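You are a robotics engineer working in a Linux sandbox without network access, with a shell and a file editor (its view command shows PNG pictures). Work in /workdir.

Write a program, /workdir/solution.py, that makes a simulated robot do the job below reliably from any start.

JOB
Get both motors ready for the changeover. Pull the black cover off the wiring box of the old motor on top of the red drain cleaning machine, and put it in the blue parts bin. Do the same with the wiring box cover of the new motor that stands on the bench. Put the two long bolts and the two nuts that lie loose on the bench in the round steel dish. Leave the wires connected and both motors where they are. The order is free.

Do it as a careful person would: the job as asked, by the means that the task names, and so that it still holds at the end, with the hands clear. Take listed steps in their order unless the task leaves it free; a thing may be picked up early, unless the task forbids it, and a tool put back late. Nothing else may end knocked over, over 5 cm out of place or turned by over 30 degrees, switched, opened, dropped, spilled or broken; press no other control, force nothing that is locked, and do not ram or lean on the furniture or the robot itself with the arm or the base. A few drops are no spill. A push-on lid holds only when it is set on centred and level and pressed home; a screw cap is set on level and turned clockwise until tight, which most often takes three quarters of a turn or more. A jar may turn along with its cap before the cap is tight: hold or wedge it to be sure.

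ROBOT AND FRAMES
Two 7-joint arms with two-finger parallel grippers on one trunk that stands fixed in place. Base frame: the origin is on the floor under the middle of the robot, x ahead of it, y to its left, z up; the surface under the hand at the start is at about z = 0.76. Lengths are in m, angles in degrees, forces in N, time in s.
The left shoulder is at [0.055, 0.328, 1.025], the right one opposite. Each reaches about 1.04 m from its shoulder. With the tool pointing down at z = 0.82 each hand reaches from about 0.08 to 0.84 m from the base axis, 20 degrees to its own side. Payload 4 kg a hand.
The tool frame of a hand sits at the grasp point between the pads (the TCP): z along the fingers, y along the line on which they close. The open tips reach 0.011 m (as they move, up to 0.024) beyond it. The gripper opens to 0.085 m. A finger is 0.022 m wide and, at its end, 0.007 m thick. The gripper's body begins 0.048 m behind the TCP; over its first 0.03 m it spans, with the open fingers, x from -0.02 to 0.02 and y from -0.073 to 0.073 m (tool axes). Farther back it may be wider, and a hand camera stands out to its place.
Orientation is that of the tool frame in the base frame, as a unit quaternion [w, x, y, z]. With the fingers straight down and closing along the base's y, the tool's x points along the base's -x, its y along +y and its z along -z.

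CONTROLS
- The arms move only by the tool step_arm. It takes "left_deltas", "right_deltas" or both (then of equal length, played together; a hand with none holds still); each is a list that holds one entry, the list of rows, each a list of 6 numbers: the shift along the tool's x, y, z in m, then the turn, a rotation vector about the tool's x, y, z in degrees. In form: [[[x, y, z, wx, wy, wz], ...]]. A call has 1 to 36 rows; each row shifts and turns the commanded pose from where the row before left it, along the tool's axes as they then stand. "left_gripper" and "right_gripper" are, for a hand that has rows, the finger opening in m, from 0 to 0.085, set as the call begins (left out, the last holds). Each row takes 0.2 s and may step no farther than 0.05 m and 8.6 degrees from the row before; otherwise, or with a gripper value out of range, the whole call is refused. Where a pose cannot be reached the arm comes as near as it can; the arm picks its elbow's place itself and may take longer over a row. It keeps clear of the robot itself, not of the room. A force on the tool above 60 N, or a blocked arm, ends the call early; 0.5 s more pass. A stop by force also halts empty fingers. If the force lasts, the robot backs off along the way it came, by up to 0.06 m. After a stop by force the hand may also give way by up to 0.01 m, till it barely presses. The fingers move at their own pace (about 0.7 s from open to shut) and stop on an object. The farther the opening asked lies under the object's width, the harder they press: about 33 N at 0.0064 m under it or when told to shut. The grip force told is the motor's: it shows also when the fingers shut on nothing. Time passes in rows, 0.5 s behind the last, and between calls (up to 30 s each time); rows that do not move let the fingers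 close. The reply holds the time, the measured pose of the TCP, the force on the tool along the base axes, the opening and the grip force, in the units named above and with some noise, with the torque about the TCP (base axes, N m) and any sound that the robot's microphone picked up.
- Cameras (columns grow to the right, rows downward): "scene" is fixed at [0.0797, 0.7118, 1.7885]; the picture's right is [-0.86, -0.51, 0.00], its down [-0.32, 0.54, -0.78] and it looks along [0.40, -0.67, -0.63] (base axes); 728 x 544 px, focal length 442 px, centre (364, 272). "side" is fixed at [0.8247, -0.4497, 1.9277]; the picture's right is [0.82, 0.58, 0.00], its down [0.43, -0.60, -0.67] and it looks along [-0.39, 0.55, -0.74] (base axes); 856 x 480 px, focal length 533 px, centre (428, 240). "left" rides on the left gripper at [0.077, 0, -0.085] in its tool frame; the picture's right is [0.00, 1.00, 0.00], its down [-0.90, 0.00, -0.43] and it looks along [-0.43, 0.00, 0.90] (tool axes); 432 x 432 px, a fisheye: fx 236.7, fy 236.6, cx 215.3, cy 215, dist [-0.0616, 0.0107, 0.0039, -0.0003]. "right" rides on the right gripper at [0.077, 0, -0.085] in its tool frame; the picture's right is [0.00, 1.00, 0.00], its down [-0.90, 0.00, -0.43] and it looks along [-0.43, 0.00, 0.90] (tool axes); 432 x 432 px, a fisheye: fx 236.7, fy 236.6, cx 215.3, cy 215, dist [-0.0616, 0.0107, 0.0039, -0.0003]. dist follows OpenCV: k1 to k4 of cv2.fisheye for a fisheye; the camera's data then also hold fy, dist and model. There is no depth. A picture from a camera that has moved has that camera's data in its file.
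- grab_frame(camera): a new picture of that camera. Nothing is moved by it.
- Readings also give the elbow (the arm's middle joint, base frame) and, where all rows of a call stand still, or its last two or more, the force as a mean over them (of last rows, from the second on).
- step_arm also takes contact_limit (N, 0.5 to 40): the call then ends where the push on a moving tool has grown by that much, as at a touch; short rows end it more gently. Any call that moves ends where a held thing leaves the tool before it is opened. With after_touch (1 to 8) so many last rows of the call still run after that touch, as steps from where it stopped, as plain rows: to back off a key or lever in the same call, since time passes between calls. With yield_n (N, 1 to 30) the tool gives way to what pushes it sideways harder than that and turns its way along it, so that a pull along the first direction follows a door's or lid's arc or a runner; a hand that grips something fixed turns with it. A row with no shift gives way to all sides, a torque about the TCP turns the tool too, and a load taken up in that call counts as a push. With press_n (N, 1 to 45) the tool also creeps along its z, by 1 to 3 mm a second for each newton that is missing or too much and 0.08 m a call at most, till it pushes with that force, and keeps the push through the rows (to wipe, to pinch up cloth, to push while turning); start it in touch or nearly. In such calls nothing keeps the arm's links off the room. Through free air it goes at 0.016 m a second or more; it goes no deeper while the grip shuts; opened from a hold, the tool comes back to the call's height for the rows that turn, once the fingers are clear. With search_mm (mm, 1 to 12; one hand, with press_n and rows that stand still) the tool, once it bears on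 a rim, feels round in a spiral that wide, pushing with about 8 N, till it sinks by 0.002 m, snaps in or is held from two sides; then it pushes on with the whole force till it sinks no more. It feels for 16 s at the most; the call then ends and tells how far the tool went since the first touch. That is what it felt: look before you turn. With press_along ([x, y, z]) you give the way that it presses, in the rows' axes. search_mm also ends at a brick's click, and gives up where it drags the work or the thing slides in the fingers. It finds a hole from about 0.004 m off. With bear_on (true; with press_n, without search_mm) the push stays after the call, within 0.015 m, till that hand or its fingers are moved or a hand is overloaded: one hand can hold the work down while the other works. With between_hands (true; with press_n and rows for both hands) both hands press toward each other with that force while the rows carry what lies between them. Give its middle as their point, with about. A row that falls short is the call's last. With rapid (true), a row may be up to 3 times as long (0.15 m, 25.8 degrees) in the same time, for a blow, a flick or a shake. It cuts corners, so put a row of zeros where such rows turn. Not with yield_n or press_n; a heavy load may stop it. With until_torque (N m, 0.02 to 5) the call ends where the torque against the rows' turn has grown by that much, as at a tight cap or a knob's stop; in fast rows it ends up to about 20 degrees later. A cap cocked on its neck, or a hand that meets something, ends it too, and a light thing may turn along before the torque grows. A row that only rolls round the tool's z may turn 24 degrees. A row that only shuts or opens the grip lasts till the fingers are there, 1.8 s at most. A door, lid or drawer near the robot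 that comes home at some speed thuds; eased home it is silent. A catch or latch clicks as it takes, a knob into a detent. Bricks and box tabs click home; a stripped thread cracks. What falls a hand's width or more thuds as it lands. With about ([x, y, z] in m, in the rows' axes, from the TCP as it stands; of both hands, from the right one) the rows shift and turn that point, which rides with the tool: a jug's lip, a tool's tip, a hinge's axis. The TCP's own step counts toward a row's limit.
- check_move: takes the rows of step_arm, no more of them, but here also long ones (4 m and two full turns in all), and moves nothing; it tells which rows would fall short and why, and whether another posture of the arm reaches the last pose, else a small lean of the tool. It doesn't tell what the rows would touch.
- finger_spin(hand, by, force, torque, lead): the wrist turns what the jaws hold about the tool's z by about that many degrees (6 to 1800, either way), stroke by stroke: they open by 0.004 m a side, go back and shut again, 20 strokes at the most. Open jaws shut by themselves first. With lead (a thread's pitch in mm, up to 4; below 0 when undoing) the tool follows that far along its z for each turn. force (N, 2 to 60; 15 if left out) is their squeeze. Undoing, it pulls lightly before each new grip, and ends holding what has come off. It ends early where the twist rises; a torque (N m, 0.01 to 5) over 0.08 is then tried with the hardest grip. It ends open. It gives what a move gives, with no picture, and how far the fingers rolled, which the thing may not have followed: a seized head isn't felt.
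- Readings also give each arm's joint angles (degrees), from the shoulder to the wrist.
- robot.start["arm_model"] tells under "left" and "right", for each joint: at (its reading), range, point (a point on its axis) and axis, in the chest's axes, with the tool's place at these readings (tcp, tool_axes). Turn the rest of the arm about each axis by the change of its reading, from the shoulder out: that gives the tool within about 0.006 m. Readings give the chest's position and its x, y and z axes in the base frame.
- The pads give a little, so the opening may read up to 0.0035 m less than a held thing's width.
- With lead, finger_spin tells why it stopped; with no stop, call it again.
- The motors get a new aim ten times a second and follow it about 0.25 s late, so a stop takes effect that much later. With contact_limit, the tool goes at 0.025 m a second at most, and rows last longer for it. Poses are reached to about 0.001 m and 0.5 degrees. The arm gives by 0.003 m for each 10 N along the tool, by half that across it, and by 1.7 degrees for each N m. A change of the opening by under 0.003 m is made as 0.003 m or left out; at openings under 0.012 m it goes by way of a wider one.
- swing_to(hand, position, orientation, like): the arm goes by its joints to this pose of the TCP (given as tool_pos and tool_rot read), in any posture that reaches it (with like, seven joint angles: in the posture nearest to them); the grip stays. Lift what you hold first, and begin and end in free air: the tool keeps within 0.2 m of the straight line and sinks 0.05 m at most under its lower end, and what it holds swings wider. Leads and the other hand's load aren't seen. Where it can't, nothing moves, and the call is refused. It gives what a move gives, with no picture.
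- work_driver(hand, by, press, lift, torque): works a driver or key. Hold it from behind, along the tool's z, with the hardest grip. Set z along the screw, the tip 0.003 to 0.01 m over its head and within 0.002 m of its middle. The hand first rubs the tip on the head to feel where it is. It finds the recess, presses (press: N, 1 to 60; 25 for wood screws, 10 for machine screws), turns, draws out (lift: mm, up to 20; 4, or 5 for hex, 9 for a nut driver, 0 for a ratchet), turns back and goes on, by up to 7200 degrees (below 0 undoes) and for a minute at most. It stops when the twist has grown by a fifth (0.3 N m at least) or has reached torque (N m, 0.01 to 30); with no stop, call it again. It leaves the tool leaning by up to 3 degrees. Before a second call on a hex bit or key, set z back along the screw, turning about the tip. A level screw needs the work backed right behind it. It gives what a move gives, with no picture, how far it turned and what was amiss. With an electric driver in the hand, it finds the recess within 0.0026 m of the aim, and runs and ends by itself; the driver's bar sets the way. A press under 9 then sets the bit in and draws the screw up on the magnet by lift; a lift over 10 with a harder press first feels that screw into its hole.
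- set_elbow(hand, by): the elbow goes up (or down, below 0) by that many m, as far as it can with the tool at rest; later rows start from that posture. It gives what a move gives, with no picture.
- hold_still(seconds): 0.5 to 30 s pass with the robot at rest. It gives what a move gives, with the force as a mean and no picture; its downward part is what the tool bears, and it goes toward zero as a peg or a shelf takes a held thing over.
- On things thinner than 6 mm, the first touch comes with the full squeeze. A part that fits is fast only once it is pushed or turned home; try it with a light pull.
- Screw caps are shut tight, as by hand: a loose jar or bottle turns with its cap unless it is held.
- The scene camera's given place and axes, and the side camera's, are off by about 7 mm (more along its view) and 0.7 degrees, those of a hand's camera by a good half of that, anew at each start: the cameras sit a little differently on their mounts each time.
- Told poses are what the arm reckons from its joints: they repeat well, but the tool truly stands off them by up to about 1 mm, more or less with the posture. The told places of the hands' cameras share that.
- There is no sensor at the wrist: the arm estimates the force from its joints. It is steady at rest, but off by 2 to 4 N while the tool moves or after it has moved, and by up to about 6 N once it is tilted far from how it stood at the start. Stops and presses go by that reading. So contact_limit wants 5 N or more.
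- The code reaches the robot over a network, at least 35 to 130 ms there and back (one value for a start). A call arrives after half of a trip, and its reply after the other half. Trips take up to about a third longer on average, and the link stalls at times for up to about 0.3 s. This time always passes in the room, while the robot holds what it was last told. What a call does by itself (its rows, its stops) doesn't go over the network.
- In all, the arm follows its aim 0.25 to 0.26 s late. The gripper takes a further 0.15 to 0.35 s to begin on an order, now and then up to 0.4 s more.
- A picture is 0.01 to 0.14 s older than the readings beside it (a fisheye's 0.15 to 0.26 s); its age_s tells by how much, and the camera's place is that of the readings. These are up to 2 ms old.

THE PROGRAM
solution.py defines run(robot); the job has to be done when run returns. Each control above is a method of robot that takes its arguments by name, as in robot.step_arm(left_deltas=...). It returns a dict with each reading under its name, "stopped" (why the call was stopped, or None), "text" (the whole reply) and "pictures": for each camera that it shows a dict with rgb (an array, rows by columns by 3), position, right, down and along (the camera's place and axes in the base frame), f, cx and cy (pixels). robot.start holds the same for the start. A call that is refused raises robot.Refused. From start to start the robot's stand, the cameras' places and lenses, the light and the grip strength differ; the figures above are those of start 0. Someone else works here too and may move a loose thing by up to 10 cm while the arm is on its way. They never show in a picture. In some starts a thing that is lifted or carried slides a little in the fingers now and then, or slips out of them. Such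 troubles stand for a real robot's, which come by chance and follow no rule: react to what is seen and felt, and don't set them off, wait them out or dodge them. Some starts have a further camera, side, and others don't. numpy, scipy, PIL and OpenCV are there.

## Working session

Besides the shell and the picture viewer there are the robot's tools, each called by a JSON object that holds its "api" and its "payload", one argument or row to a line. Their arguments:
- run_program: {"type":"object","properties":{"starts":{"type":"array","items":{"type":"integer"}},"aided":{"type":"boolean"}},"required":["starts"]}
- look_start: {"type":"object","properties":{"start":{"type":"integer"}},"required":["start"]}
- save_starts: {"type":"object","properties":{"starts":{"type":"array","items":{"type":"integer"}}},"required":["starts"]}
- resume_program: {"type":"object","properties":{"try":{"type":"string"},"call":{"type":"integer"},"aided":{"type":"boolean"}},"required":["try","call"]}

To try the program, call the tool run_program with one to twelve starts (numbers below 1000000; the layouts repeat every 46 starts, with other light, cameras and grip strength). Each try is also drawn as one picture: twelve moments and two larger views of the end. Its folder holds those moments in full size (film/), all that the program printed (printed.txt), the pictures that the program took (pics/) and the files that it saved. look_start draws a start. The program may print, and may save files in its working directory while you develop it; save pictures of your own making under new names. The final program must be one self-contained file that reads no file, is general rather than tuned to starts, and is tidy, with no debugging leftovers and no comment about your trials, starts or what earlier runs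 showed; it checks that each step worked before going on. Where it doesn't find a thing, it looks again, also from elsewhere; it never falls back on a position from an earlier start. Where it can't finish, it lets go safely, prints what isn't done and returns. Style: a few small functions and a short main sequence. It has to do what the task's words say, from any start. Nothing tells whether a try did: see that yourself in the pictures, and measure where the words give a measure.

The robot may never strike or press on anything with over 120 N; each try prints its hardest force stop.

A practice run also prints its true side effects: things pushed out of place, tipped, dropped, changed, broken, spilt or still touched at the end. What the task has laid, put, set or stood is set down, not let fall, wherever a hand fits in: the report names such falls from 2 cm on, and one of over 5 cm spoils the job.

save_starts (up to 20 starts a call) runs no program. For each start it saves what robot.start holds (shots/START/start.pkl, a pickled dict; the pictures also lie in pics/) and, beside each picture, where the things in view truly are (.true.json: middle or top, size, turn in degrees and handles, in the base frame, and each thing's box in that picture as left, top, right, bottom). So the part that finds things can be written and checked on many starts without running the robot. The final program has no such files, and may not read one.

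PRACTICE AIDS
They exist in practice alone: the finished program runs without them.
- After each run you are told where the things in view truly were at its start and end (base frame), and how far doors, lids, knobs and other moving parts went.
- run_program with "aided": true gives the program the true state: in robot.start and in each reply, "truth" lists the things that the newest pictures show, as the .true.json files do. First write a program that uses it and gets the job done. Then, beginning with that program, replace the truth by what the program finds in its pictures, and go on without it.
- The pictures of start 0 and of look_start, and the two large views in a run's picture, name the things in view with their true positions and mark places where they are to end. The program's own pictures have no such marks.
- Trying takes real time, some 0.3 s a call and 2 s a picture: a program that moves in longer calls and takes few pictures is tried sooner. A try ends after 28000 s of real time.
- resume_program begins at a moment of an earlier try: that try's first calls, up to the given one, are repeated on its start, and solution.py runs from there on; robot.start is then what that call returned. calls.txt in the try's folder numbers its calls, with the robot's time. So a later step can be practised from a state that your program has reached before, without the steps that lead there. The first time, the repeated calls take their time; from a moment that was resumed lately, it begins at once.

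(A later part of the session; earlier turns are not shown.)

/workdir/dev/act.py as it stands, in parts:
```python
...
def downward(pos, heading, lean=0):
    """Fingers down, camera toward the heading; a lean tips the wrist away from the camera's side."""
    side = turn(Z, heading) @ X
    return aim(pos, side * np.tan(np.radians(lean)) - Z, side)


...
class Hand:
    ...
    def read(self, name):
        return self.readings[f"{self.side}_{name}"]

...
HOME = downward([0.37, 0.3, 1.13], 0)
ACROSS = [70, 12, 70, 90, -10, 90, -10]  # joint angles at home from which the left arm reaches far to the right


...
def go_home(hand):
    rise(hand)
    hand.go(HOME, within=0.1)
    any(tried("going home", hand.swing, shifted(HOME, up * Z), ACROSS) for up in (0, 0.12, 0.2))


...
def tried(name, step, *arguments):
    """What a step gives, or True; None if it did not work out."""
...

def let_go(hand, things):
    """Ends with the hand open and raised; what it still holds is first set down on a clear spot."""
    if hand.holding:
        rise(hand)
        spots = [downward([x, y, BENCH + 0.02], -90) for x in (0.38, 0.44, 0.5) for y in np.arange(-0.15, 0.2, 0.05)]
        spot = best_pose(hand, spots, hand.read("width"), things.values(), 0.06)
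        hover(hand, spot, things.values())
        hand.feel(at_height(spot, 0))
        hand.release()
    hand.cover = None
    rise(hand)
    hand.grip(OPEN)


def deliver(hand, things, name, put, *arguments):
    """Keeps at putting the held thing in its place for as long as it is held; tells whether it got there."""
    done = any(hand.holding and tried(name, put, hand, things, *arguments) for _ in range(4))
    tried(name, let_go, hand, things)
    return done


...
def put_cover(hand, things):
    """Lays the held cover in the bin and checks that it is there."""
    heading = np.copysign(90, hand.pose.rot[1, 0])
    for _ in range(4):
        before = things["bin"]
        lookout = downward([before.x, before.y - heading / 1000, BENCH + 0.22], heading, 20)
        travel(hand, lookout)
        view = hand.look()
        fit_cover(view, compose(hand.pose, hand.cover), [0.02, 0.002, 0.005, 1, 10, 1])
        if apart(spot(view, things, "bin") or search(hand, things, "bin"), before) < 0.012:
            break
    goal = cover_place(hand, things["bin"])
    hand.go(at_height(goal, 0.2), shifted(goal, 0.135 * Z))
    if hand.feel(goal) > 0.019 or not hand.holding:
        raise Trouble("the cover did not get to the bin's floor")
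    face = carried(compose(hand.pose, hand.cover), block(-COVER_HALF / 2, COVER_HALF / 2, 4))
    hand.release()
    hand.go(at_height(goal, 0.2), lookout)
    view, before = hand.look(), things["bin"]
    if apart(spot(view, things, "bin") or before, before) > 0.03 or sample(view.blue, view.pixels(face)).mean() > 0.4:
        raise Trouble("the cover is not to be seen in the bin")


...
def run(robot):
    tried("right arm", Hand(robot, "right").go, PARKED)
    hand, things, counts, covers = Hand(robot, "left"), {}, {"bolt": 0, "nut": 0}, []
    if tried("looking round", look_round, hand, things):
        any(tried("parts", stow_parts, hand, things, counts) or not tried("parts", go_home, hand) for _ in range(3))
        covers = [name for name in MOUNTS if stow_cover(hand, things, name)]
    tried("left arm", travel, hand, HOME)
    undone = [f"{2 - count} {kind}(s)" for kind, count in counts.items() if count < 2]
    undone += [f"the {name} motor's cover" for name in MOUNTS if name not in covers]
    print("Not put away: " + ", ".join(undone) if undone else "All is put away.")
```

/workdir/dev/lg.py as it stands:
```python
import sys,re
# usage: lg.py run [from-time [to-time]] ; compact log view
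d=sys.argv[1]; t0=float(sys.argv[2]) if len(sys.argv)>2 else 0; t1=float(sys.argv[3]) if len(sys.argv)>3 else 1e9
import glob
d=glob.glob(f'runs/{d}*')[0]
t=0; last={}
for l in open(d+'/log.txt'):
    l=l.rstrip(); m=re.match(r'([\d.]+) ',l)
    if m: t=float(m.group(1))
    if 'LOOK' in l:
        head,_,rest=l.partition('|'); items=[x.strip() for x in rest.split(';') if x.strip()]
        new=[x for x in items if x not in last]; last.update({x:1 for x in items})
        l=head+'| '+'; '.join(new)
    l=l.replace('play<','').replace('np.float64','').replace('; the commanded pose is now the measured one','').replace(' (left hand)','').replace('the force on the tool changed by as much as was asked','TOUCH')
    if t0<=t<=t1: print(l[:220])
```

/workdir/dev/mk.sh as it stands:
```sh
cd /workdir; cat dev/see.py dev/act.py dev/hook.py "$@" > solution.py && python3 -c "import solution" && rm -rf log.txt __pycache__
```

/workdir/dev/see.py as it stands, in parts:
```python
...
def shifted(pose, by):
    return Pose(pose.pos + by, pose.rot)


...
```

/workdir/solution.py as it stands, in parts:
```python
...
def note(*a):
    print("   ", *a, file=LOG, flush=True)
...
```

{"api": "run_program", "payload": {
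  "starts": [1,8,12],
  "aided": true
}}

```text
start 1: the program ran to its end; ended at 315 s after 185 calls; force stops 0; side effects: none; picture: runs/015_start1/film.png
truly, at the start (base frame, m): bolt bin top [0.42, 0.3, 0.764], turned -90.0 degrees; bolt middle [0.38, 0.12, 0.769], turned -90.0 degrees; steel parts dish middle [0.39, -0.02, 0.777], turned -90.0 degrees; bolt middle [0.46, 0.13, 0.769], turned -90.0 degrees; nut middle [0.53, 0.09, 0.764], turned -90.0 degrees; nut middle [0.52, 0.0, 0.764], turned -90.0 degrees; new motor direction switch middle [0.404, -0.22, 0.909], turned to -0.0 degrees (shut -24.0, open 24.0); new motor box cover middle [0.368, -0.225, 0.862], turned -90.0 degrees; new motor pulley middle [0.48, -0.359, 0.835], turned to 0.0 degrees (shut 0.0, open 360.0); new motor reset button middle [0.466, -0.136, 0.885], slid to -0.0 (shut 0.0, open 0.003); new motor middle [0.462, -0.229, 0.838], turned -90.0 degrees; bolt bin middle [0.42, 0.3, 0.822], turned -90.0 degrees; nut driver middle [0.35, -0.51, 0.775], turned -90.0 degrees; old motor box cover middle [0.736, 0.207, 1.261], turned -96.0 degrees; machine cord middle [0.667, -0.199, 0.846]
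truly, at the end (base frame, m): bolt bin top [0.42, 0.3, 0.764], turned -90.0 degrees; bolt middle [0.415, -0.016, 0.785], turned 84.0 degrees; steel parts dish middle [0.39, -0.02, 0.777], turned -90.0 degrees; bolt middle [0.378, -0.004, 0.78], turned 44.0 degrees; nut middle [0.372, -0.04, 0.775], turned -15.0 degrees; nut middle [0.412, 0.0, 0.775], turned -14.0 degrees; bolt bin middle [0.42, 0.3, 0.822], turned -90.0 degrees; new motor box cover middle [0.421, 0.298, 0.774], turned -90.0 degrees; old motor box cover middle [0.421, 0.297, 0.767], turned -91.0 degrees; nut driver middle [0.35, -0.51, 0.775], turned -90.0 degrees; new motor pulley middle [0.48, -0.359, 0.835], turned to 0.0 degrees (shut 0.0, open 360.0); green wire middle [0.746, 0.213, 1.245]; black wire middle [0.742, 0.192, 1.246]; white wire middle [0.751, 0.192, 1.236]; black wire terminal middle [0.75, 0.23, 1.271], turned -53.0 degrees; new motor direction switch middle [0.404, -0.22, 0.909], turned to -0.0 degrees (shut -24.0, open 24.0)
truly, parts that move: new motor direction switch turns from -24 (shut) to 24 (open) degrees: -0 at the start, -0 to -0 on the way, -0 at the end; new motor pulley turns from 0 (shut) to 360 (open) degrees: 0 at the start, 0 to 0 on the way, 0 at the end; new motor reset button slides from 0 (shut) to 3 (open) mm: -0 at the start, -0 to -0 on the way, -0 at the end; old motor direction switch turns from -24 (shut) to 24 (open) degrees: 0 at the start, 0 to 0 on the way, 0 at the end; guard clip bar turns from 0 (shut) to 0 (open) degrees: -0 at the start, -0 to -0 on the way, -0 at the end; old motor pulley turns from 0 (shut) to 360 (open) degrees: -0 at the start, -0 to -0 on the way, -0 at the end; folding handle turns from 0 (shut) to 180 (open) degrees: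 -0 at the start, -0 to -0 on the way, -0 at the end; cable drum turns from 0 (shut) to 360 (open) degrees: -0 at the start, -0 to -0 on the way, 0 at the end
All is put away.

start 8: the program ran to its end; ended at 28 s after 11 calls; force stops 0; side effects: none; picture: runs/015_start8/film.png
truly, at the start (base frame, m): bolt bin top [0.42, 0.2, 0.764], turned -90.0 degrees; bolt middle [0.38, 0.02, 0.769], turned -90.0 degrees; steel parts dish middle [0.39, -0.12, 0.777], turned -90.0 degrees; bolt middle [0.46, 0.03, 0.769], turned -90.0 degrees; nut middle [0.53, -0.01, 0.764], turned -90.0 degrees; nut middle [0.52, -0.1, 0.764], turned -90.0 degrees; new motor direction switch middle [0.404, -0.32, 0.909], turned to -0.0 degrees (shut -24.0, open 24.0); new motor box cover middle [0.368, -0.325, 0.862], turned -90.0 degrees; new motor reset button middle [0.466, -0.236, 0.885], slid to -0.0 (shut 0.0, open 0.003); new motor middle [0.462, -0.329, 0.838], turned -90.0 degrees; new motor pulley middle [0.48, -0.459, 0.835], turned to 0.0 degrees (shut 0.0, open 360.0); bolt bin middle [0.42, 0.2, 0.822], turned -90.0 degrees; machine cord middle [0.667, -0.299, 0.846]; old motor hose barb middle [0.75, 0.161, 1.211], turned to -0.0 degrees (shut 0.0, open 3.0); old motor box cover middle [0.736, 0.107, 1.261], turned -96.0 degrees
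truly, at the end (base frame, m): bolt bin top [0.42, 0.2, 0.764], turned -90.0 degrees; bolt middle [0.38, 0.02, 0.769], turned -90.0 degrees; steel parts dish middle [0.39, -0.12, 0.777], turned -90.0 degrees; bolt middle [0.46, 0.03, 0.769], turned -90.0 degrees; nut middle [0.53, -0.01, 0.764], turned -90.0 degrees; nut middle [0.52, -0.1, 0.764], turned -90.0 degrees; bolt bin middle [0.42, 0.2, 0.822], turned -90.0 degrees; new motor pulley middle [0.48, -0.459, 0.835], turned to 0.0 degrees (shut 0.0, open 360.0); new motor box cover middle [0.368, -0.325, 0.862], turned -90.0 degrees; nut driver middle [0.35, -0.61, 0.775], turned -90.0 degrees; old motor hose barb middle [0.75, 0.161, 1.211], turned to -0.0 degrees (shut 0.0, open 3.0); new motor middle [0.462, -0.329, 0.838], turned -90.0 degrees; old motor box cover middle [0.736, 0.107, 1.261], turned -96.0 degrees; new motor reset button middle [0.466, -0.236, 0.885], slid to -0.0 (shut 0.0, open 0.003)
truly, parts that move: new motor direction switch turns from -24 (shut) to 24 (open) degrees: -0 at the start, -0 to -0 on the way, -0 at the end; new motor reset button slides from 0 (shut) to 3 (open) mm: -0 at the start, -0 to -0 on the way, -0 at the end; new motor pulley turns from 0 (shut) to 360 (open) degrees: 0 at the start, 0 to 0 on the way, 0 at the end; old motor hose barb turns from 0 (shut) to 3 (open) degrees: -0 at the start, -0 to -0 on the way, -0 at the end; old motor direction switch turns from -24 (shut) to 24 (open) degrees: 0 at the start, 0 to 0 on the way, 0 at the end; pliers handle turns from 0 (shut) to 28 (open) degrees: 0 at the start, 0 to 0 on the way, 0 at the end; folding handle turns from 0 (shut) to 180 (open) degrees: -0 at the start, -0 to -0 on the way, -0 at the end
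looking round: a move fell short
Not put away: 2 bolt(s), 2 nut(s), the old motor's cover, the new motor's cover

start 12: the program ran to its end; ended at 28 s after 11 calls; force stops 0; side effects: none; picture: runs/015_start12/film.png
truly, at the start (base frame, m): bolt bin top [0.47, 0.25, 0.764], turned -90.0 degrees; bolt middle [0.43, 0.07, 0.769], turned -90.0 degrees; steel parts dish middle [0.44, -0.07, 0.777], turned -90.0 degrees; bolt middle [0.51, 0.08, 0.769], turned -90.0 degrees; nut middle [0.58, 0.04, 0.764], turned -90.0 degrees; nut middle [0.57, -0.05, 0.764], turned -90.0 degrees; new motor direction switch middle [0.454, -0.27, 0.909], turned to -0.0 degrees (shut -24.0, open 24.0); new motor box cover middle [0.418, -0.275, 0.862], turned -90.0 degrees; new motor reset button middle [0.516, -0.186, 0.885], slid to -0.0 (shut 0.0, open 0.003); new motor middle [0.512, -0.279, 0.838], turned -90.0 degrees; new motor pulley middle [0.53, -0.409, 0.835], turned to 0.0 degrees (shut 0.0, open 360.0); bolt bin middle [0.47, 0.25, 0.822], turned -90.0 degrees; nut driver middle [0.4, -0.56, 0.775], turned -90.0 degrees
truly, at the end (base frame, m): bolt bin top [0.47, 0.25, 0.764], turned -90.0 degrees; bolt middle [0.43, 0.07, 0.769], turned -90.0 degrees; steel parts dish middle [0.44, -0.07, 0.777], turned -90.0 degrees; bolt middle [0.51, 0.08, 0.769], turned -90.0 degrees; nut middle [0.58, 0.04, 0.764], turned -90.0 degrees; nut middle [0.57, -0.05, 0.764], turned -90.0 degrees; bolt bin middle [0.47, 0.25, 0.822], turned -90.0 degrees; nut driver middle [0.4, -0.56, 0.775], turned -90.0 degrees; new motor pulley middle [0.53, -0.409, 0.835], turned to 0.0 degrees (shut 0.0, open 360.0); new motor box cover middle [0.418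, -0.275, 0.862], turned -90.0 degrees
truly, parts that move: new motor direction switch turns from -24 (shut) to 24 (open) degrees: -0 at the start, -0 to -0 on the way, -0 at the end; new motor reset button slides from 0 (shut) to 3 (open) mm: -0 at the start, -0 to -0 on the way, -0 at the end; new motor pulley turns from 0 (shut) to 360 (open) degrees: 0 at the start, 0 to 0 on the way, 0 at the end; old motor direction switch turns from -24 (shut) to 24 (open) degrees: 0 at the start, 0 to 0 on the way, 0 at the end
looking round: a move fell short
Not put away: 2 bolt(s), 2 nut(s), the old motor's cover, the new motor's cover
```

```bash
cd /workdir; python3 dev/lg.py 015_start8; python3 dev/lg.py 015_start12; python3 dev/lg.py 015_start1 0 45 | head -40; python3 dev/lg.py 013_start8 0 40 | head -30
```

```text
1.9 go<tried [ 0.3298 -0.5504  1.1499] w 0.0851 0.1 F [1.5, -1.3, -0.6] q [-162  -16  -98   81  -17   97 -118]
5.2 go<travel<search<look_round<tried [0.4296 0.2001 1.1702] w 0.0851 0.0 F [-2.0, 3.6, -1.3] q [-46 -40 -50 117 -17  36 -98]
    LOOK p001 search<look_round<tried | bolt [0.38, 0.02, 0.769] -90.0/0; dish [0.39, -0.12, 0.777] -90.0/0; bolt [0.46, 0.03, 0.769] -90.0/0; nut [0.53, -0.01, 0.764] -90.0/0; nut [0.52, -0.1, 0.764] -90.0/0; old cover 
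    machine [ 0.7387  0.1045 -5.1281] 0.68115777
10.6 go<go_home<look_round<tried [0.3697 0.3003 1.1299] w 0.0851 0.0 F [-1.7, -0.8, 0.1] q [-24   0 -29  91   0  89  -5]
15.8 swing<tried<go_home<look_round<tried [0.3695 0.3004 1.1306] w 0.0851 0.0 F [-1.5, -1.0, 0.0] q [ 71  -5  61  93   4  89 -10]
19.0 go<travel<survey<look_round<tried [0.4204 0.299  1.0494] w 0.0851 0.1 F [-2.3, -1.6, 1.6] q [106 -38  86 101  15  74  69]
    LOOK p002 survey<look_round<tried | 
    bin [ 0.4212  0.2015 -0.7873] 1.0 1.0 0.9439685499674898
    dish [ 0.3866 -0.1153] (0.84, 0.97)
24.3 go<travel<survey<look_round<tried [ 0.4212 -0.0981  1.0503] w 0.0851 0.1 F [-2.7, -2.3, 0.1] q [175 -47  94  84  42  67  12]
PRINT looking round: a move fell short
27.5 go<travel<tried [0.3711 0.3003 1.1315] w 0.0851 0.0 F [-0.3, -1.5, 0.2] q [102 -18  74  93  18  92 -27]
PRINT Not put away: 2 bolt(s), 2 nut(s), the old motor's cover, the new motor's cover
1.8 go<tried [ 0.3306 -0.5507  1.1494] w 0.0851 0.0 F [2.4, -0.5, 0.7] q [-162  -17  -98   81  -17   97 -118]
5.3 go<travel<search<look_round<tried [0.4298 0.2    1.1702] w 0.0851 0.1 F [-1.2, -0.7, -1.1] q [-46 -40 -50 117 -18  36 -98]
    LOOK p001 search<look_round<tried | bolt [0.43, 0.07, 0.769] -90.0/0; dish [0.44, -0.07, 0.777] -90.0/0; bolt [0.51, 0.08, 0.769] -90.0/0; nut [0.58, 0.04, 0.764] -90.0/0; nut [0.57, -0.05, 0.764] -90.0/0; old cover 
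    machine [ 0.7894  0.1577 -5.1097] 0.7857501
10.8 go<go_home<look_round<tried [0.3699 0.2998 1.1301] w 0.0851 0.1 F [0.0, -0.2, -0.4] q [-24   0 -29  91   0  89  -5]
15.9 swing<tried<go_home<look_round<tried [0.37   0.3    1.1302] w 0.0851 0.1 F [-0.9, 1.2, 0.7] q [72 -4 62 93  4 89 -9]
19.1 go<travel<survey<look_round<tried [0.4195 0.2999 1.0493] w 0.0851 0.1 F [-0.5, -0.6, 1.0] q [106 -39  86 101  15  74  68]
    LOOK p002 survey<look_round<tried | 
    bin [ 0.4703  0.2497 -0.031 ] 1.0 1.0 0.9588060183070848
    dish [ 0.443 -0.07 ] (0.74, 0.98)
24.6 go<travel<survey<look_round<tried [ 0.4206 -0.0984  1.0509] w 0.0851 0.0 F [-0.5, 0.0, -0.5] q [176 -46  94  84  40  67  13]
PRINT looking round: a move fell short
27.9 go<travel<tried [0.3679 0.3008 1.1301] w 0.0851 0.0 F [-0.3, -0.7, 0.4] q [100 -19  73  93  18  92 -28]
PRINT Not put away: 2 bolt(s), 2 nut(s), the old motor's cover, the new motor's cover
1.8 go<tried [ 0.3306 -0.5507  1.1494] w 0.0851 0.0 F [2.4, -0.5, 0.7] q [-162  -17  -98   81  -17   97 -118]
5.3 go<travel<search<look_round<tried [0.4298 0.2    1.1702] w 0.0851 0.1 F [-1.2, -0.7, -1.1] q [-46 -40 -50 117 -18  36 -98]
    LOOK p001 search<look_round<tried | bolt [0.43, 0.07, 0.769] -90.0/0; dish [0.44, -0.07, 0.777] -90.0/0; bolt [0.51, 0.08, 0.769] -90.0/0; nut [0.58, 0.04, 0.764] -90.0/0; nut [0.57, -0.05, 0.764] -90.0/0; old cover 
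    machine [ 0.7894  0.1577 -5.1097] 0.7857501
10.8 go<go_home<look_round<tried [0.3699 0.2998 1.1301] w 0.0851 0.1 F [0.0, -0.2, -0.4] q [-24   0 -29  91   0  89  -5]
15.9 swing<tried<go_home<look_round<tried [0.37   0.3    1.1302] w 0.0851 0.1 F [-0.9, 1.2, 0.7] q [72 -4 62 93  4 89 -9]
19.1 go<travel<survey<look_round<tried [0.4195 0.2999 1.0493] w 0.0851 0.1 F [-0.5, -0.6, 1.0] q [106 -39  86 101  15  74  68]
    LOOK p002 survey<look_round<tried | 
    bin [ 0.4703  0.2497 -0.031 ] 1.0 1.0 0.9588060183070848
    dish [ 0.443 -0.07 ] (0.74, 0.98)
24.6 go<travel<survey<look_round<tried [ 0.4206 -0.0984  1.0509] w 0.0851 0.0 F [-0.5, 0.0, -0.5] q [176 -46  94  84  40  67  13]
PRINT looking round: a move fell short
27.9 go<travel<tried [0.3679 0.3008 1.1301] w 0.0851 0.0 F [-0.3, -0.7, 0.4] q [100 -19  73  93  18  92 -28]
PRINT Not put away: 2 bolt(s), 2 nut(s), the old motor's cover, the new motor's cover
1.9 go<tried [ 0.3298 -0.5504  1.1499] w 0.0851 0.1 F [1.5, -1.3, -0.6] q [-162  -16  -98   81  -17   97 -118]
5.2 go<travel<search<look_round<tried [0.4296 0.2001 1.1702] w 0.0851 0.0 F [-2.0, 3.6, -1.3] q [-46 -40 -50 117 -17  36 -98]
    LOOK p001 search<look_round<tried | bolt [0.38, 0.02, 0.769] -90.0/0; dish [0.39, -0.12, 0.777] -90.0/0; bolt [0.46, 0.03, 0.769] -90.0/0; nut [0.53, -0.01, 0.764] -90.0/0; nut [0.52, -0.1, 0.764] -90.0/0; old cover 
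    machine [ 0.7375  0.1059 -6.3742] 0.60698247
10.6 go<go_home<look_round<tried [0.37   0.3007 1.1303] w 0.0851 0.0 F [-1.9, -1.4, 0.5] q [-24   0 -29  91   0  89  -5]
15.7 swing<go_home<look_round<tried [0.37   0.2999 1.1302] w 0.0851 0.1 F [-1.7, -1.0, 0.1] q [73 -5 64 93  4 89 -9]
18.9 go<travel<search<look_round<tried [0.4203 0.1002 1.0484] w 0.0851 0.1 F [-2.1, -1.2, 1.1] q [ 58  14  54 101 -38  73  97]
    LOOK p002 search<look_round<tried | 
22.1 go<travel<search<look_round<tried [0.4205 0.3005 1.0504] w 0.0851 0.0 F [-2.3, -1.8, -0.3] q [ 32  15  61 101 -35  86 126]
    LOOK p003 search<look_round<tried | 
    bin [ 0.4189  0.2007 -0.8621] 0.9975 1.0
25.5 go<travel<search<look_round<tried [0.4193 0.0992 1.0505] w 0.0851 0.1 F [-1.7, -1.1, 0.5] q [ 59  14  55 101 -38  73  97]
    LOOK p004 search<look_round<tried | 
    dish [ 0.3895 -0.1179] (0.76, 0.98)
27.9 go<travel<search<look_round<tried [0.4194 0.1006 1.0493] w 0.0851 0.1 F [-1.9, -1.5, 0.3] q [ 59  14  55 101 -38  73  98]
    LOOK p005 search<look_round<tried | 
    motor [ 0.3677 -0.32    2.3344] 0.9375 0.41666666
31.3 go<travel<search<look_round<tried [0.419  0.3008 1.0495] w 0.0851 0.0 F [-1.1, -2.2, 0.0] q [ 31  15  60 101 -35  86 127]
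    LOOK p006 search<look_round<tried | 
36.2 go<travel<search<look_round<tried [ 0.4208 -0.1806  1.0498] w 0.0851 0.0 F [-2.7, -0.6, 0.3] q [ 72  36  49  71 -49  74  68]
    LOOK p007 search<look_round<tried | 
    motor [ 0.3648 -0.3232 -1.2714] 0.8725 1.0
```

```bash
cd /workdir; python3 - <<'E'
s=open('dev/act.py').read()
s=s.replace('''ACROSS = [70, 12, 70, 90, -10, 90, -10]  # joint angles at home from which the left arm reaches far to the right
''','''READY = downward([0.4, 0.12, 1.13], -30)
ACROSS = [62, 22, 62, 88, -20, 85, 25]  # joint angles when ready, from which the left arm reaches far to the right
''')
s=s.replace('''shifted(HOME, up * Z), ACROSS) for up in (0, 0.12, 0.2))''','''shifted(READY, up * Z), ACROSS) for up in (0, 0.12, 0.2))''')
s=s.replace('''def let_go(hand, things):''','''def persist(hand, name, step, *arguments):
    """Tries a step up to three times, going home in between; tells whether it worked out."""
    for attempt in range(3):
        if attempt:
            tried(name, go_home, hand)
        if tried(name, step, hand, *arguments):
            return True
    return False


def let_go(hand, things):''')
s=s.replace('''    done = any(hand.holding and tried(name, put, hand, things, *arguments) for _ in range(4))
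''','''    done = False
    for attempt in range(4):
        if attempt and hand.holding and not done:
            tried(name, go_home, hand)
        done = done or hand.holding and tried(name, put, hand, things, *arguments)
''')
s=s.replace('''    if tried("looking round", look_round, hand, things):
        any(tried("parts", stow_parts, hand, things, counts) or not tried("parts", go_home, hand) for _ in range(3))
''','''    if persist(hand, "looking round", look_round, things):
        persist(hand, "parts", stow_parts, things, counts)
''')
open('dev/act.py','w').write(s)
E
sh dev/mk.sh; python3 dev/lg.py 015_start1_ 0 45 2>/dev/null | head -3; grep -v "^    " runs/015_start1/log.txt | cut -c1-170 | sed 's/play<//' | awk 'NR<12 || /cover/' | head -90
```

```text
1.8 go<tried [ 0.3297 -0.5501  1.1499] w 0.0851 0.0 F [0.7, 0.7, 0.2] q [-162  -17  -98   81  -17   97 -118] 
5.2 go<travel<search<look_round<tried [0.4297 0.1998 1.1702] w 0.0851 0.0 F [-0.9, 1.7, -0.8] q [-46 -40 -50 117 -18  36 -98] 
10.5 go<go_home<look_round<tried [0.3699 0.3004 1.1302] w 0.0851 0.0 F [-0.9, 0.9, -0.8] q [-24   0 -29  91   0  89  -5] 
15.6 swing<tried<go_home<look_round<tried [0.3696 0.2995 1.1295] w 0.0851 0.1 F [0.9, 0.5, -1.0] q [71 -4 62 93  3 89 -9] 
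18.9 go<travel<survey<look_round<tried [0.4209 0.3009 1.0501] w 0.0851 0.1 F [-1.7, 1.3, -0.2] q [ 29  15  56 100 -34  85 125] 
24.1 go<travel<survey<look_round<tried [ 0.4197 -0.1798  1.0511] w 0.0851 0.1 F [-1.4, 1.4, -0.5] q [ 69  34  42  71 -45  72  65] 
27.9 go<travel<survey<look_round<tried [0.4197 0.1003 1.0493] w 0.0851 0.1 F [-1.2, -0.3, -0.7] q [ 54  13  48 101 -37  72  96] 
31.0 go<travel<survey<loose_parts<stow_parts<tried [0.4197 0.0999 1.0493] w 0.0851 0.1 F [-1.3, -0.3, -0.8] q [ 54  13  48 101 -37  72  95] 
36.9 go<hover<pick_part<tried<stow_parts<tried [ 0.5206 -0.0005  0.8463] w 0.0851 0.1 F [-0.8, 0.8, 0.5] q [ 62  54  53  78 -43  70  40] 
40.6 grip<pick_part<tried<stow_parts<tried [ 0.5205 -0.0004  0.8465] w 0.0361 0.1 F [-1.0, 0.8, -0.2] q [ 62  54  53  78 -43  70  39] 
42.0 go<hover<pick_part<tried<stow_parts<tried [ 0.5188 -0.0002  0.8451] w 0.0361 0.1 F [-0.2, 1.1, 0.3] q [ 62  54  53  78 -43  69  39] 
204.4 go<go_home<tried<stow_cover [0.3704 0.3006 1.1305] w 0.0851 0.0 F [-0.2, 0.9, 0.7] q [48 -2 42 92  1 89 -6] 
206.3 swing<tried<go_home<tried<stow_cover [0.3701 0.2998 1.1301] w 0.0851 0.1 F [-0.5, 1.7, 0.8] q [ 72  -4  63  93   4  89 -10] 
210.0 go<travel<search<pull_cover<tried<stow_cover [0.4303 0.2003 1.1703] w 0.0851 0.1 F [-0.5, -0.1, 0.6] q [  18  -13  -29  118   52   53 -168] 
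215.4 go<pull_cover<tried<stow_cover [0.5882 0.1876 1.2858] w 0.0851 0.0 F [-1.8, 1.0, 2.0] q [ -69  -28  -76  109   70    9 -174] 
216.6 go<take_cover<pull_cover<tried<stow_cover [0.6885 0.1883 1.2664] w 0.0851 0.0 F [-0.5, 0.8, 0.3] q [ -98  -35  -92  100   43   -3 -154] 
219.1 go<take_cover<pull_cover<tried<stow_cover [0.6765 0.1884 1.2685] w 0.0851 0.0 F [-0.7, -0.5, 0.1] q [ -95  -34  -91  100   44    1 -153] 
221.9 go<take_cover<pull_cover<tried<stow_cover [0.7035 0.238  1.2763] w 0.0851 0.0 F [0.0, 0.5, 2.0] q [-104  -30  -95   99   45   -4 -149] 
223.7 feel<take_cover<pull_cover<tried<stow_cover [0.7304 0.2423 1.2723] w 0.0851 0.1 F [-0.5, 0.9, 0.6] q [-111  -31 -101   95   44   -5 -149] 
225.4 grip<take_cover<pull_cover<tried<stow_cover [0.7298 0.2422 1.2719] w 0.0801 28.2 F [-2.0, 1.0, 1.1] q [-111  -32 -100   96   44   -6 -149] 
226.8 feel<take_cover<pull_cover<tried<stow_cover [0.7107 0.2429 1.2755] w 0.0801 28.3 F [-0.3, 0.6, 0.3] q [-106  -30  -97   98   44   -5 -147] 
228.2 go<pull_cover<tried<stow_cover [0.6113 0.2426 1.2955] w 0.0801 28.1 F [-0.5, 0.8, -0.8] q [ -76  -27  -73  109   42    0 -142] 
231.2 go<travel<put_cover<tried<deliver<stow_cover [0.419  0.2107 0.9795] w 0.0801 27.6 F [0.6, 1.3, 0.8] q [-111  -31 -119   96   -7   71  -99] 
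235.4 go<put_cover<tried<deliver<stow_cover [0.4207 0.3321 0.9288] w 0.0801 28.6 F [0.6, 0.3, -0.1] q [-123  -30 -120  110   -4   54  -88] 
241.4 feel<put_cover<tried<deliver<stow_cover [0.4201 0.3299 0.7936] w 0.0801 28.6 F [0.0, 2.2, 2.0] q [-132  -45 -132  118  -17   32  -83] 
243.2 grip<release<put_cover<tried<deliver<stow_cover [0.4201 0.3298 0.7936] w 0.0851 0.0 F [0.0, 1.7, 1.9] q [-132  -45 -132  118  -17   32  -83] 
245.7 go<put_cover<tried<deliver<stow_cover [0.4206 0.2099 0.9794] w 0.0851 0.1 F [0.4, 1.8, 0.4] q [-112  -31 -120   96   -7   71  -99] 
248.1 go<rise<let_go<tried<deliver<stow_cover [0.4204 0.2103 1.0203] w 0.0851 0.0 F [0.4, 2.3, -0.2] q [-110  -28 -118   92   -5   78  -99] 
249.5 grip<let_go<tried<deliver<stow_cover [0.4206 0.2104 1.0198] w 0.0851 0.0 F [0.6, 2.3, 0.2] q [-110  -29 -118   92   -6   78  -99] 
252.5 go<go_home<tried<stow_cover [0.3695 0.2995 1.1303] w 0.0851 0.0 F [-0.9, -0.2, -1.2] q [-124   -1 -125   90   -1   89   -1] 
262.1 swing<tried<go_home<tried<stow_cover [0.3697 0.3    1.1298] w 0.0851 0.1 F [-0.7, 1.7, 0.5] q [71 -4 62 93  4 89 -9] 
265.5 go<travel<search<pull_cover<tried<stow_cover [ 0.3377 -0.1801  1.0491] w 0.0851 0.0 F [-0.5, 0.8, 0.0] q [ 78  26  38  82 -38  63  59] 
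273.9 go<pull_cover<tried<stow_cover [ 0.3191 -0.1522  1.0031] w 0.0851 0.2 F [-1.8, -0.1, 1.5] q [ 74  40 -24 126 114  86 -73] 
275.3 go<take_cover<pull_cover<tried<stow_cover [ 0.3209 -0.1924  0.873 ] w 0.0851 0.1 F [-0.8, -0.4, 1.8] q [ 78  62 -19 116 119  93 -83] 
277.8 go<take_cover<pull_cover<tried<stow_cover [ 0.3165 -0.1913  0.8724] w 0.0851 0.0 F [-0.1, -0.1, 0.9] q [ 78  61 -20 117 120  92 -83] 
280.7 go<take_cover<pull_cover<tried<stow_cover [ 0.3367 -0.2507  0.8677] w 0.0851 0.0 F [-1.4, 1.1, 0.7] q [ 76  63 -19 105 121  86 -75] 
282.4 feel<take_cover<pull_cover<tried<stow_cover [ 0.3595 -0.2629  0.8628] w 0.0851 0.0 F [-2.0, -0.4, -0.6] q [ 74  64 -18 102 123  83 -73] 
284.2 grip<take_cover<pull_cover<tried<stow_cover [ 0.3595 -0.2627  0.8634] w 0.0801 28.4 F [-2.8, 0.7, 0.9] q [ 75  64 -17 102 123  83 -74] 
285.6 feel<take_cover<pull_cover<tried<stow_cover [ 0.3401 -0.2622  0.8671] w 0.0801 28.8 F [-0.3, 0.6, -1.0] q [ 76  63 -18 102 121  85 -73] 
287.2 go<pull_cover<tried<stow_cover [ 0.3412 -0.2222  0.997 ] w 0.0801 28.1 F [-0.2, 0.3, -0.9] q [ 73  44 -22 112 116  81 -65] 
287.9 go<rise<travel<put_cover<tried<deliver<stow_cover [ 0.3408 -0.2227  1.0208] w 0.0801 28.1 F [-0.6, 0.1, -0.5] q [ 73  41 -23 112 114  79 -62] 
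293.7 go<travel<put_cover<tried<deliver<stow_cover [0.4197 0.3906 0.9801] w 0.0801 28.8 F [-0.2, 0.5, -1.0] q [ 24  30  73 104 139 -86 -29] 
298.1 go<put_cover<tried<deliver<stow_cover [0.4184 0.2636 0.9158] w 0.0801 28.5 F [-1.6, -0.7, 0.4] q [ 33  34  66 116 125 -80 -29] 
304.4 feel<put_cover<tried<deliver<stow_cover [0.4206 0.2618 0.7852] w 0.0801 27.7 F [-1.6, 0.1, 0.3] q [ 24  51  55 122 108 -72 -10] stopped in row 27 (left hand): 
306.2 grip<release<put_cover<tried<deliver<stow_cover [0.4206 0.2619 0.7851] w 0.0851 0.1 F [-1.4, 0.5, -0.1] q [ 23  51  55 122 108 -73 -10] 
308.6 go<put_cover<tried<deliver<stow_cover [0.4194 0.3898 0.9805] w 0.0851 0.0 F [-1.0, -0.6, -0.8] q [ 24  30  73 105 138 -86 -29] 
310.8 go<rise<let_go<tried<deliver<stow_cover [0.4191 0.39   1.0205] w 0.0851 0.0 F [-1.1, -0.2, -0.5] q [ 26  26  75 100 142 -91 -34] 
312.2 grip<let_go<tried<deliver<stow_cover [0.4195 0.3902 1.0199] w 0.0851 0.0 F [-1.0, 0.1, -0.5] q [ 26  27  75 100 142 -91 -34] 
```

{"api": "run_program", "payload": {
  "starts": [8,12],
  "aided": true
}}

```text
start 8: the program ran to its end; ended at 341 s after 202 calls; force stops 0; side effects: none; picture: runs/016_start8/film.png
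truly, at the start (base frame, m): bolt bin top [0.42, 0.2, 0.764], turned -90.0 degrees; bolt middle [0.38, 0.02, 0.769], turned -90.0 degrees; steel parts dish middle [0.39, -0.12, 0.777], turned -90.0 degrees; bolt middle [0.46, 0.03, 0.769], turned -90.0 degrees; nut middle [0.53, -0.01, 0.764], turned -90.0 degrees; nut middle [0.52, -0.1, 0.764], turned -90.0 degrees; new motor direction switch middle [0.404, -0.32, 0.909], turned to -0.0 degrees (shut -24.0, open 24.0); new motor box cover middle [0.368, -0.325, 0.862], turned -90.0 degrees; new motor reset button middle [0.466, -0.236, 0.885], slid to -0.0 (shut 0.0, open 0.003); new motor middle [0.462, -0.329, 0.838], turned -90.0 degrees; new motor pulley middle [0.48, -0.459, 0.835], turned to 0.0 degrees (shut 0.0, open 360.0); bolt bin middle [0.42, 0.2, 0.822], turned -90.0 degrees; machine cord middle [0.667, -0.299, 0.846]; old motor hose barb middle [0.75, 0.161, 1.211], turned to -0.0 degrees (shut 0.0, open 3.0); old motor box cover middle [0.736, 0.107, 1.261], turned -96.0 degrees
truly, at the end (base frame, m): bolt bin top [0.42, 0.2, 0.764], turned -90.0 degrees; bolt middle [0.408, -0.134, 0.78], turned 44.0 degrees; steel parts dish middle [0.39, -0.12, 0.777], turned -90.0 degrees; bolt middle [0.378, -0.102, 0.78], turned 45.0 degrees; nut middle [0.373, -0.138, 0.775], turned -13.0 degrees; nut middle [0.412, -0.1, 0.775], turned -54.0 degrees; bolt bin middle [0.42, 0.2, 0.822], turned -90.0 degrees; new motor pulley middle [0.48, -0.459, 0.835], turned to 0.0 degrees (shut 0.0, open 360.0); new motor box cover middle [0.418, 0.199, 0.774], turned -90.0 degrees; old motor box cover middle [0.422, 0.196, 0.767], turned -90.0 degrees; nut driver middle [0.35, -0.61, 0.775], turned -90.0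 degrees; old motor hose barb middle [0.75, 0.161, 1.211], turned to 0.0 degrees (shut 0.0, open 3.0); new motor middle [0.462, -0.329, 0.838], turned -90.0 degrees; black wire middle [0.742, 0.092, 1.246]
truly, parts that move: new motor direction switch turns from -24 (shut) to 24 (open) degrees: -0 at the start, -0 to -0 on the way, -0 at the end; new motor reset button slides from 0 (shut) to 3 (open) mm: -0 at the start, -0 to -0 on the way, -0 at the end; new motor pulley turns from 0 (shut) to 360 (open) degrees: 0 at the start, 0 to 0 on the way, 0 at the end; old motor hose barb turns from 0 (shut) to 3 (open) degrees: -0 at the start, -0 to -0 on the way, 0 at the end; old motor direction switch turns from -24 (shut) to 24 (open) degrees: 0 at the start, 0 to 0 on the way, 0 at the end; pliers handle turns from 0 (shut) to 28 (open) degrees: 0 at the start, 0 to 0 on the way, 0 at the end; folding handle turns from 0 (shut) to 180 (open) degrees: -0 at the start, -0 to -0 on the way, -0 at the end; cable drum turns from 0 (shut) to 360 (open) degrees: -0 at the start, -0 to -0 on the way, 0 at the end
nut: the fingers missed it
All is put away.

start 12: the program ran to its end; ended at 333 s after 185 calls; force stops 0; side effects: none; picture: runs/016_start12/film.png
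truly, at the start (base frame, m): bolt bin top [0.47, 0.25, 0.764], turned -90.0 degrees; bolt middle [0.43, 0.07, 0.769], turned -90.0 degrees; steel parts dish middle [0.44, -0.07, 0.777], turned -90.0 degrees; bolt middle [0.51, 0.08, 0.769], turned -90.0 degrees; nut middle [0.58, 0.04, 0.764], turned -90.0 degrees; nut middle [0.57, -0.05, 0.764], turned -90.0 degrees; new motor direction switch middle [0.454, -0.27, 0.909], turned to -0.0 degrees (shut -24.0, open 24.0); new motor box cover middle [0.418, -0.275, 0.862], turned -90.0 degrees; new motor reset button middle [0.516, -0.186, 0.885], slid to -0.0 (shut 0.0, open 0.003); new motor middle [0.512, -0.279, 0.838], turned -90.0 degrees; new motor pulley middle [0.53, -0.409, 0.835], turned to 0.0 degrees (shut 0.0, open 360.0); bolt bin middle [0.47, 0.25, 0.822], turned -90.0 degrees; nut driver middle [0.4, -0.56, 0.775], turned -90.0 degrees
truly, at the end (base frame, m): bolt bin top [0.47, 0.25, 0.764], turned -90.0 degrees; bolt middle [0.458, -0.083, 0.78], turned 44.0 degrees; steel parts dish middle [0.44, -0.07, 0.777], turned -90.0 degrees; bolt middle [0.428, -0.05, 0.78], turned 44.0 degrees; nut middle [0.42, -0.089, 0.775], turned -16.0 degrees; nut middle [0.459, -0.05, 0.775], turned -45.0 degrees; bolt bin middle [0.47, 0.25, 0.822], turned -90.0 degrees; new motor box cover middle [0.471, 0.25, 0.774], turned -91.0 degrees; old motor box cover middle [0.468, 0.241, 0.767], turned -91.0 degrees; nut driver middle [0.4, -0.56, 0.775], turned -90.0 degrees; new motor pulley middle [0.53, -0.409, 0.835], turned to 0.0 degrees (shut 0.0, open 360.0); new motor blue wire middle [0.429, -0.298, 0.828]
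truly, parts that move: new motor direction switch turns from -24 (shut) to 24 (open) degrees: -0 at the start, -0 to -0 on the way, -0 at the end; new motor reset button slides from 0 (shut) to 3 (open) mm: -0 at the start, -0 to -0 on the way, -0 at the end; new motor pulley turns from 0 (shut) to 360 (open) degrees: 0 at the start, 0 to 0 on the way, 0 at the end; old motor direction switch turns from -24 (shut) to 24 (open) degrees: 0 at the start, 0 to 0 on the way, 0 at the end; cable drum turns from 0 (shut) to 360 (open) degrees: -0 at the start, -0 to -0 on the way, 0 at the end; folding handle turns from 0 (shut) to 180 (open) degrees: -0 at the start, -0 to -0 on the way, -0 at the end; guard clip bar turns from 0 (shut) to 0 (open) degrees: -0 at the start, -0 to -0 on the way, -0 at the end; old motor reset button slides from 0 (shut) to 3 (open) mm: -0 at the start, -0 to -0 on the way, -0 at the end
All is put away.
```

```bash
cd /workdir; cat > dev/final.sh <<'E'
cd /workdir; cat dev/see.py dev/act.py | grep -v '^ *note(' | grep -v '# DEV$' > solution.py && python3 -c "import solution" && rm -rf __pycache__; grep -n "note" solution.py; wc solution.py
E
python3 - <<'E'
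s=open('/workdir/dev/act.py').read()
s=s.replace("[0.02, 0.002, 0.005, 1, 10, 1])\n","[0.02, 0.002, 0.005, 1, 10, 1])  # DEV\n")
open('/workdir/dev/act.py','w').write(s)
E
sh dev/final.sh
```

```text
  940  5198 42437 solution.py
```

{"api": "run_program", "payload": {
  "starts": [100]
}}

```text
start 100: the program ran to its end; ended at 352 s after 206 calls; force stops 0; side effects: none; picture: runs/017_start100/film.png
truly, at the start (base frame, m): bolt bin top [0.42, 0.2, 0.764], turned -90.0 degrees; bolt middle [0.38, 0.02, 0.769], turned -90.0 degrees; steel parts dish middle [0.39, -0.12, 0.777], turned -90.0 degrees; bolt middle [0.46, 0.03, 0.769], turned -90.0 degrees; nut middle [0.53, -0.01, 0.764], turned -90.0 degrees; nut middle [0.52, -0.1, 0.764], turned -90.0 degrees; new motor direction switch middle [0.404, -0.32, 0.909], turned to -0.0 degrees (shut -24.0, open 24.0); new motor box cover middle [0.368, -0.325, 0.862], turned -90.0 degrees; new motor reset button middle [0.466, -0.236, 0.885], slid to -0.0 (shut 0.0, open 0.003); new motor middle [0.462, -0.329, 0.838], turned -90.0 degrees; new motor pulley middle [0.48, -0.459, 0.835], turned to 0.0 degrees (shut 0.0, open 360.0); bolt bin middle [0.42, 0.2, 0.822], turned -90.0 degrees; machine cord middle [0.667, -0.299, 0.846]; old motor box cover middle [0.736, 0.107, 1.261], turned -96.0 degrees
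truly, at the end (base frame, m): bolt bin top [0.42, 0.2, 0.764], turned -90.0 degrees; bolt middle [0.41, -0.135, 0.78], turned 44.0 degrees; steel parts dish middle [0.39, -0.12, 0.777], turned -90.0 degrees; bolt middle [0.377, -0.105, 0.78], turned 44.0 degrees; nut middle [0.372, -0.142, 0.775], turned -2.0 degrees; nut middle [0.411, -0.102, 0.775], turned -14.0 degrees; bolt bin middle [0.42, 0.2, 0.822], turned -90.0 degrees; new motor pulley middle [0.48, -0.459, 0.835], turned to 0.0 degrees (shut 0.0, open 360.0); new motor box cover middle [0.42, 0.196, 0.774], turned -91.0 degrees; old motor box cover middle [0.421, 0.197, 0.767], turned -91.0 degrees; new motor blue wire middle [0.379, -0.348, 0.828]; nut driver middle [0.35, -0.61, 0.775], turned -90.0 degrees; new motor middle [0.462, -0.329, 0.838], turned -90.0 degrees; green wire middle [0.746, 0.113, 1.245]; black wire middle [0.742, 0.092, 1.246]
truly, parts that move: new motor direction switch turns from -24 (shut) to 24 (open) degrees: -0 at the start, -0 to -0 on the way, -0 at the end; new motor reset button slides from 0 (shut) to 3 (open) mm: -0 at the start, -0 to -0 on the way, -0 at the end; new motor pulley turns from 0 (shut) to 360 (open) degrees: 0 at the start, 0 to 0 on the way, 0 at the end; pliers handle turns from 0 (shut) to 28 (open) degrees: 0 at the start, 0 to 0 on the way, 0 at the end; folding handle turns from 0 (shut) to 180 (open) degrees: -0 at the start, -0 to -0 on the way, -0 at the end; cable drum turns from 0 (shut) to 360 (open) degrees: -0 at the start, -0 to -0 on the way, 0 at the end; handle lock pin slides from 0 (shut) to 18 (open) mm: 0 at the start, 0 to 0 on the way, 0 at the end; old motor hose barb turns from 0 (shut) to 3 (open) degrees: -0 at the start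, -0 to -0 on the way, 0 at the end
old: the cover did not come off
All is put away.
```

```bash
cd /workdir; cp solution.py dev/fallback1.py; head -c 1500 runs/017_start100/calls.txt; echo; sed -n 120,160p runs/017_start100/calls.txt | cut -c1-220; sh dev/mk.sh
```

```text
1 1.8 s step_arm
2 5.1 s step_arm
3 6.2 s hold_still
4 6.2 s grab_frame
5 10.4 s step_arm
6 15.4 s swing_to
7 18.1 s step_arm
8 19.2 s hold_still
9 19.2 s grab_frame
10 23.0 s step_arm
11 24.0 s hold_still
12 24.0 s grab_frame
13 27.4 s step_arm
14 28.4 s hold_still
15 28.4 s grab_frame
16 30.7 s step_arm
17 31.8 s hold_still
18 31.8 s grab_frame
19 34.0 s check_move
20 37.6 s step_arm
21 38.6 s hold_still
22 38.7 s grab_frame
23 41.1 s step_arm
24 41.5 s check_move
25 42.6 s step_arm
26 43.6 s step_arm
27 45.2 s step_arm
28 47.0 s step_arm
29 47.1 s check_move
30 50.8 s step_arm
31 51.8 s hold_still
32 51.8 s grab_frame
33 53.3 s step_arm
34 56.4 s step_arm
35 58.1 s step_arm
36 59.2 s step_arm
37 60.9 s step_arm
38 63.1 s step_arm
39 67.4 s step_arm
40 68.4 s hold_still
41 68.5 s grab_frame
42 70.2 s check_move
43 73.6 s step_arm
44 74.6 s hold_still
45 74.7 s grab_frame
46 77.0 s step_arm
47 77.3 s check_move
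48 78.5 s step_arm
49 79.4 s step_arm
50 80.9 s step_arm
51 82.9 s step_arm
52 83.0 s check_move
53 86.5 s step_arm
54 87.6 s hold_still
55 87.6 s grab_frame
56 88.9 s step_arm
57 92.0 s step_arm
58 93.8 s step_arm
59 94.7 s step_arm
60 96.2 s step_arm
61 98.4 s step_arm
62 102.7 s step_arm
63 103.7 s hold_still
64 103.8 s grab_frame
65 106.2 s check_move
66 109.0 s step_arm
67 110.0 s hold_still
68 110.0 s grab_frame
69 112.7 s step_arm
70 113.0 s check_move
71 114.2 s step_arm
72 114.9 s step_arm
73 116.2 s step_arm
74 118.2 s step_arm
75 118.3 s check_move
76 122.9
120 192.5 s step_arm
121 193.5 s hold_still
122 193.5 s grab_frame
123 197.9 s step_arm
124 199.0 s hold_still
125 199.0 s grab_frame
126 202.6 s step_arm
127 204.5 s swing_to
128 209.7 s step_arm
129 210.8 s hold_still
130 210.8 s grab_frame
131 211.8 s check_move
132 216.0 s step_arm
133 217.1 s step_arm
134 218.2 s hold_still
135 218.2 s grab_frame
136 220.7 s step_arm
137 221.7 s hold_still
138 221.7 s grab_frame
139 223.5 s step_arm
140 225.2 s step_arm
141 226.9 s step_arm
142 228.1 s step_arm
143 229.8 s step_arm
144 230.6 s step_arm
145 232.1 s step_arm
146 233.4 s step_arm
147 237.2 s step_arm
148 242.3 s swing_to
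149 247.6 s step_arm
150 248.6 s hold_still
151 248.7 s grab_frame
152 249.7 s check_move
153 252.9 s step_arm
154 254.2 s step_arm
155 255.3 s hold_still
156 255.3 s grab_frame
157 256.8 s step_arm
158 257.8 s hold_still
159 257.8 s grab_frame
160 259.6 s step_arm
```

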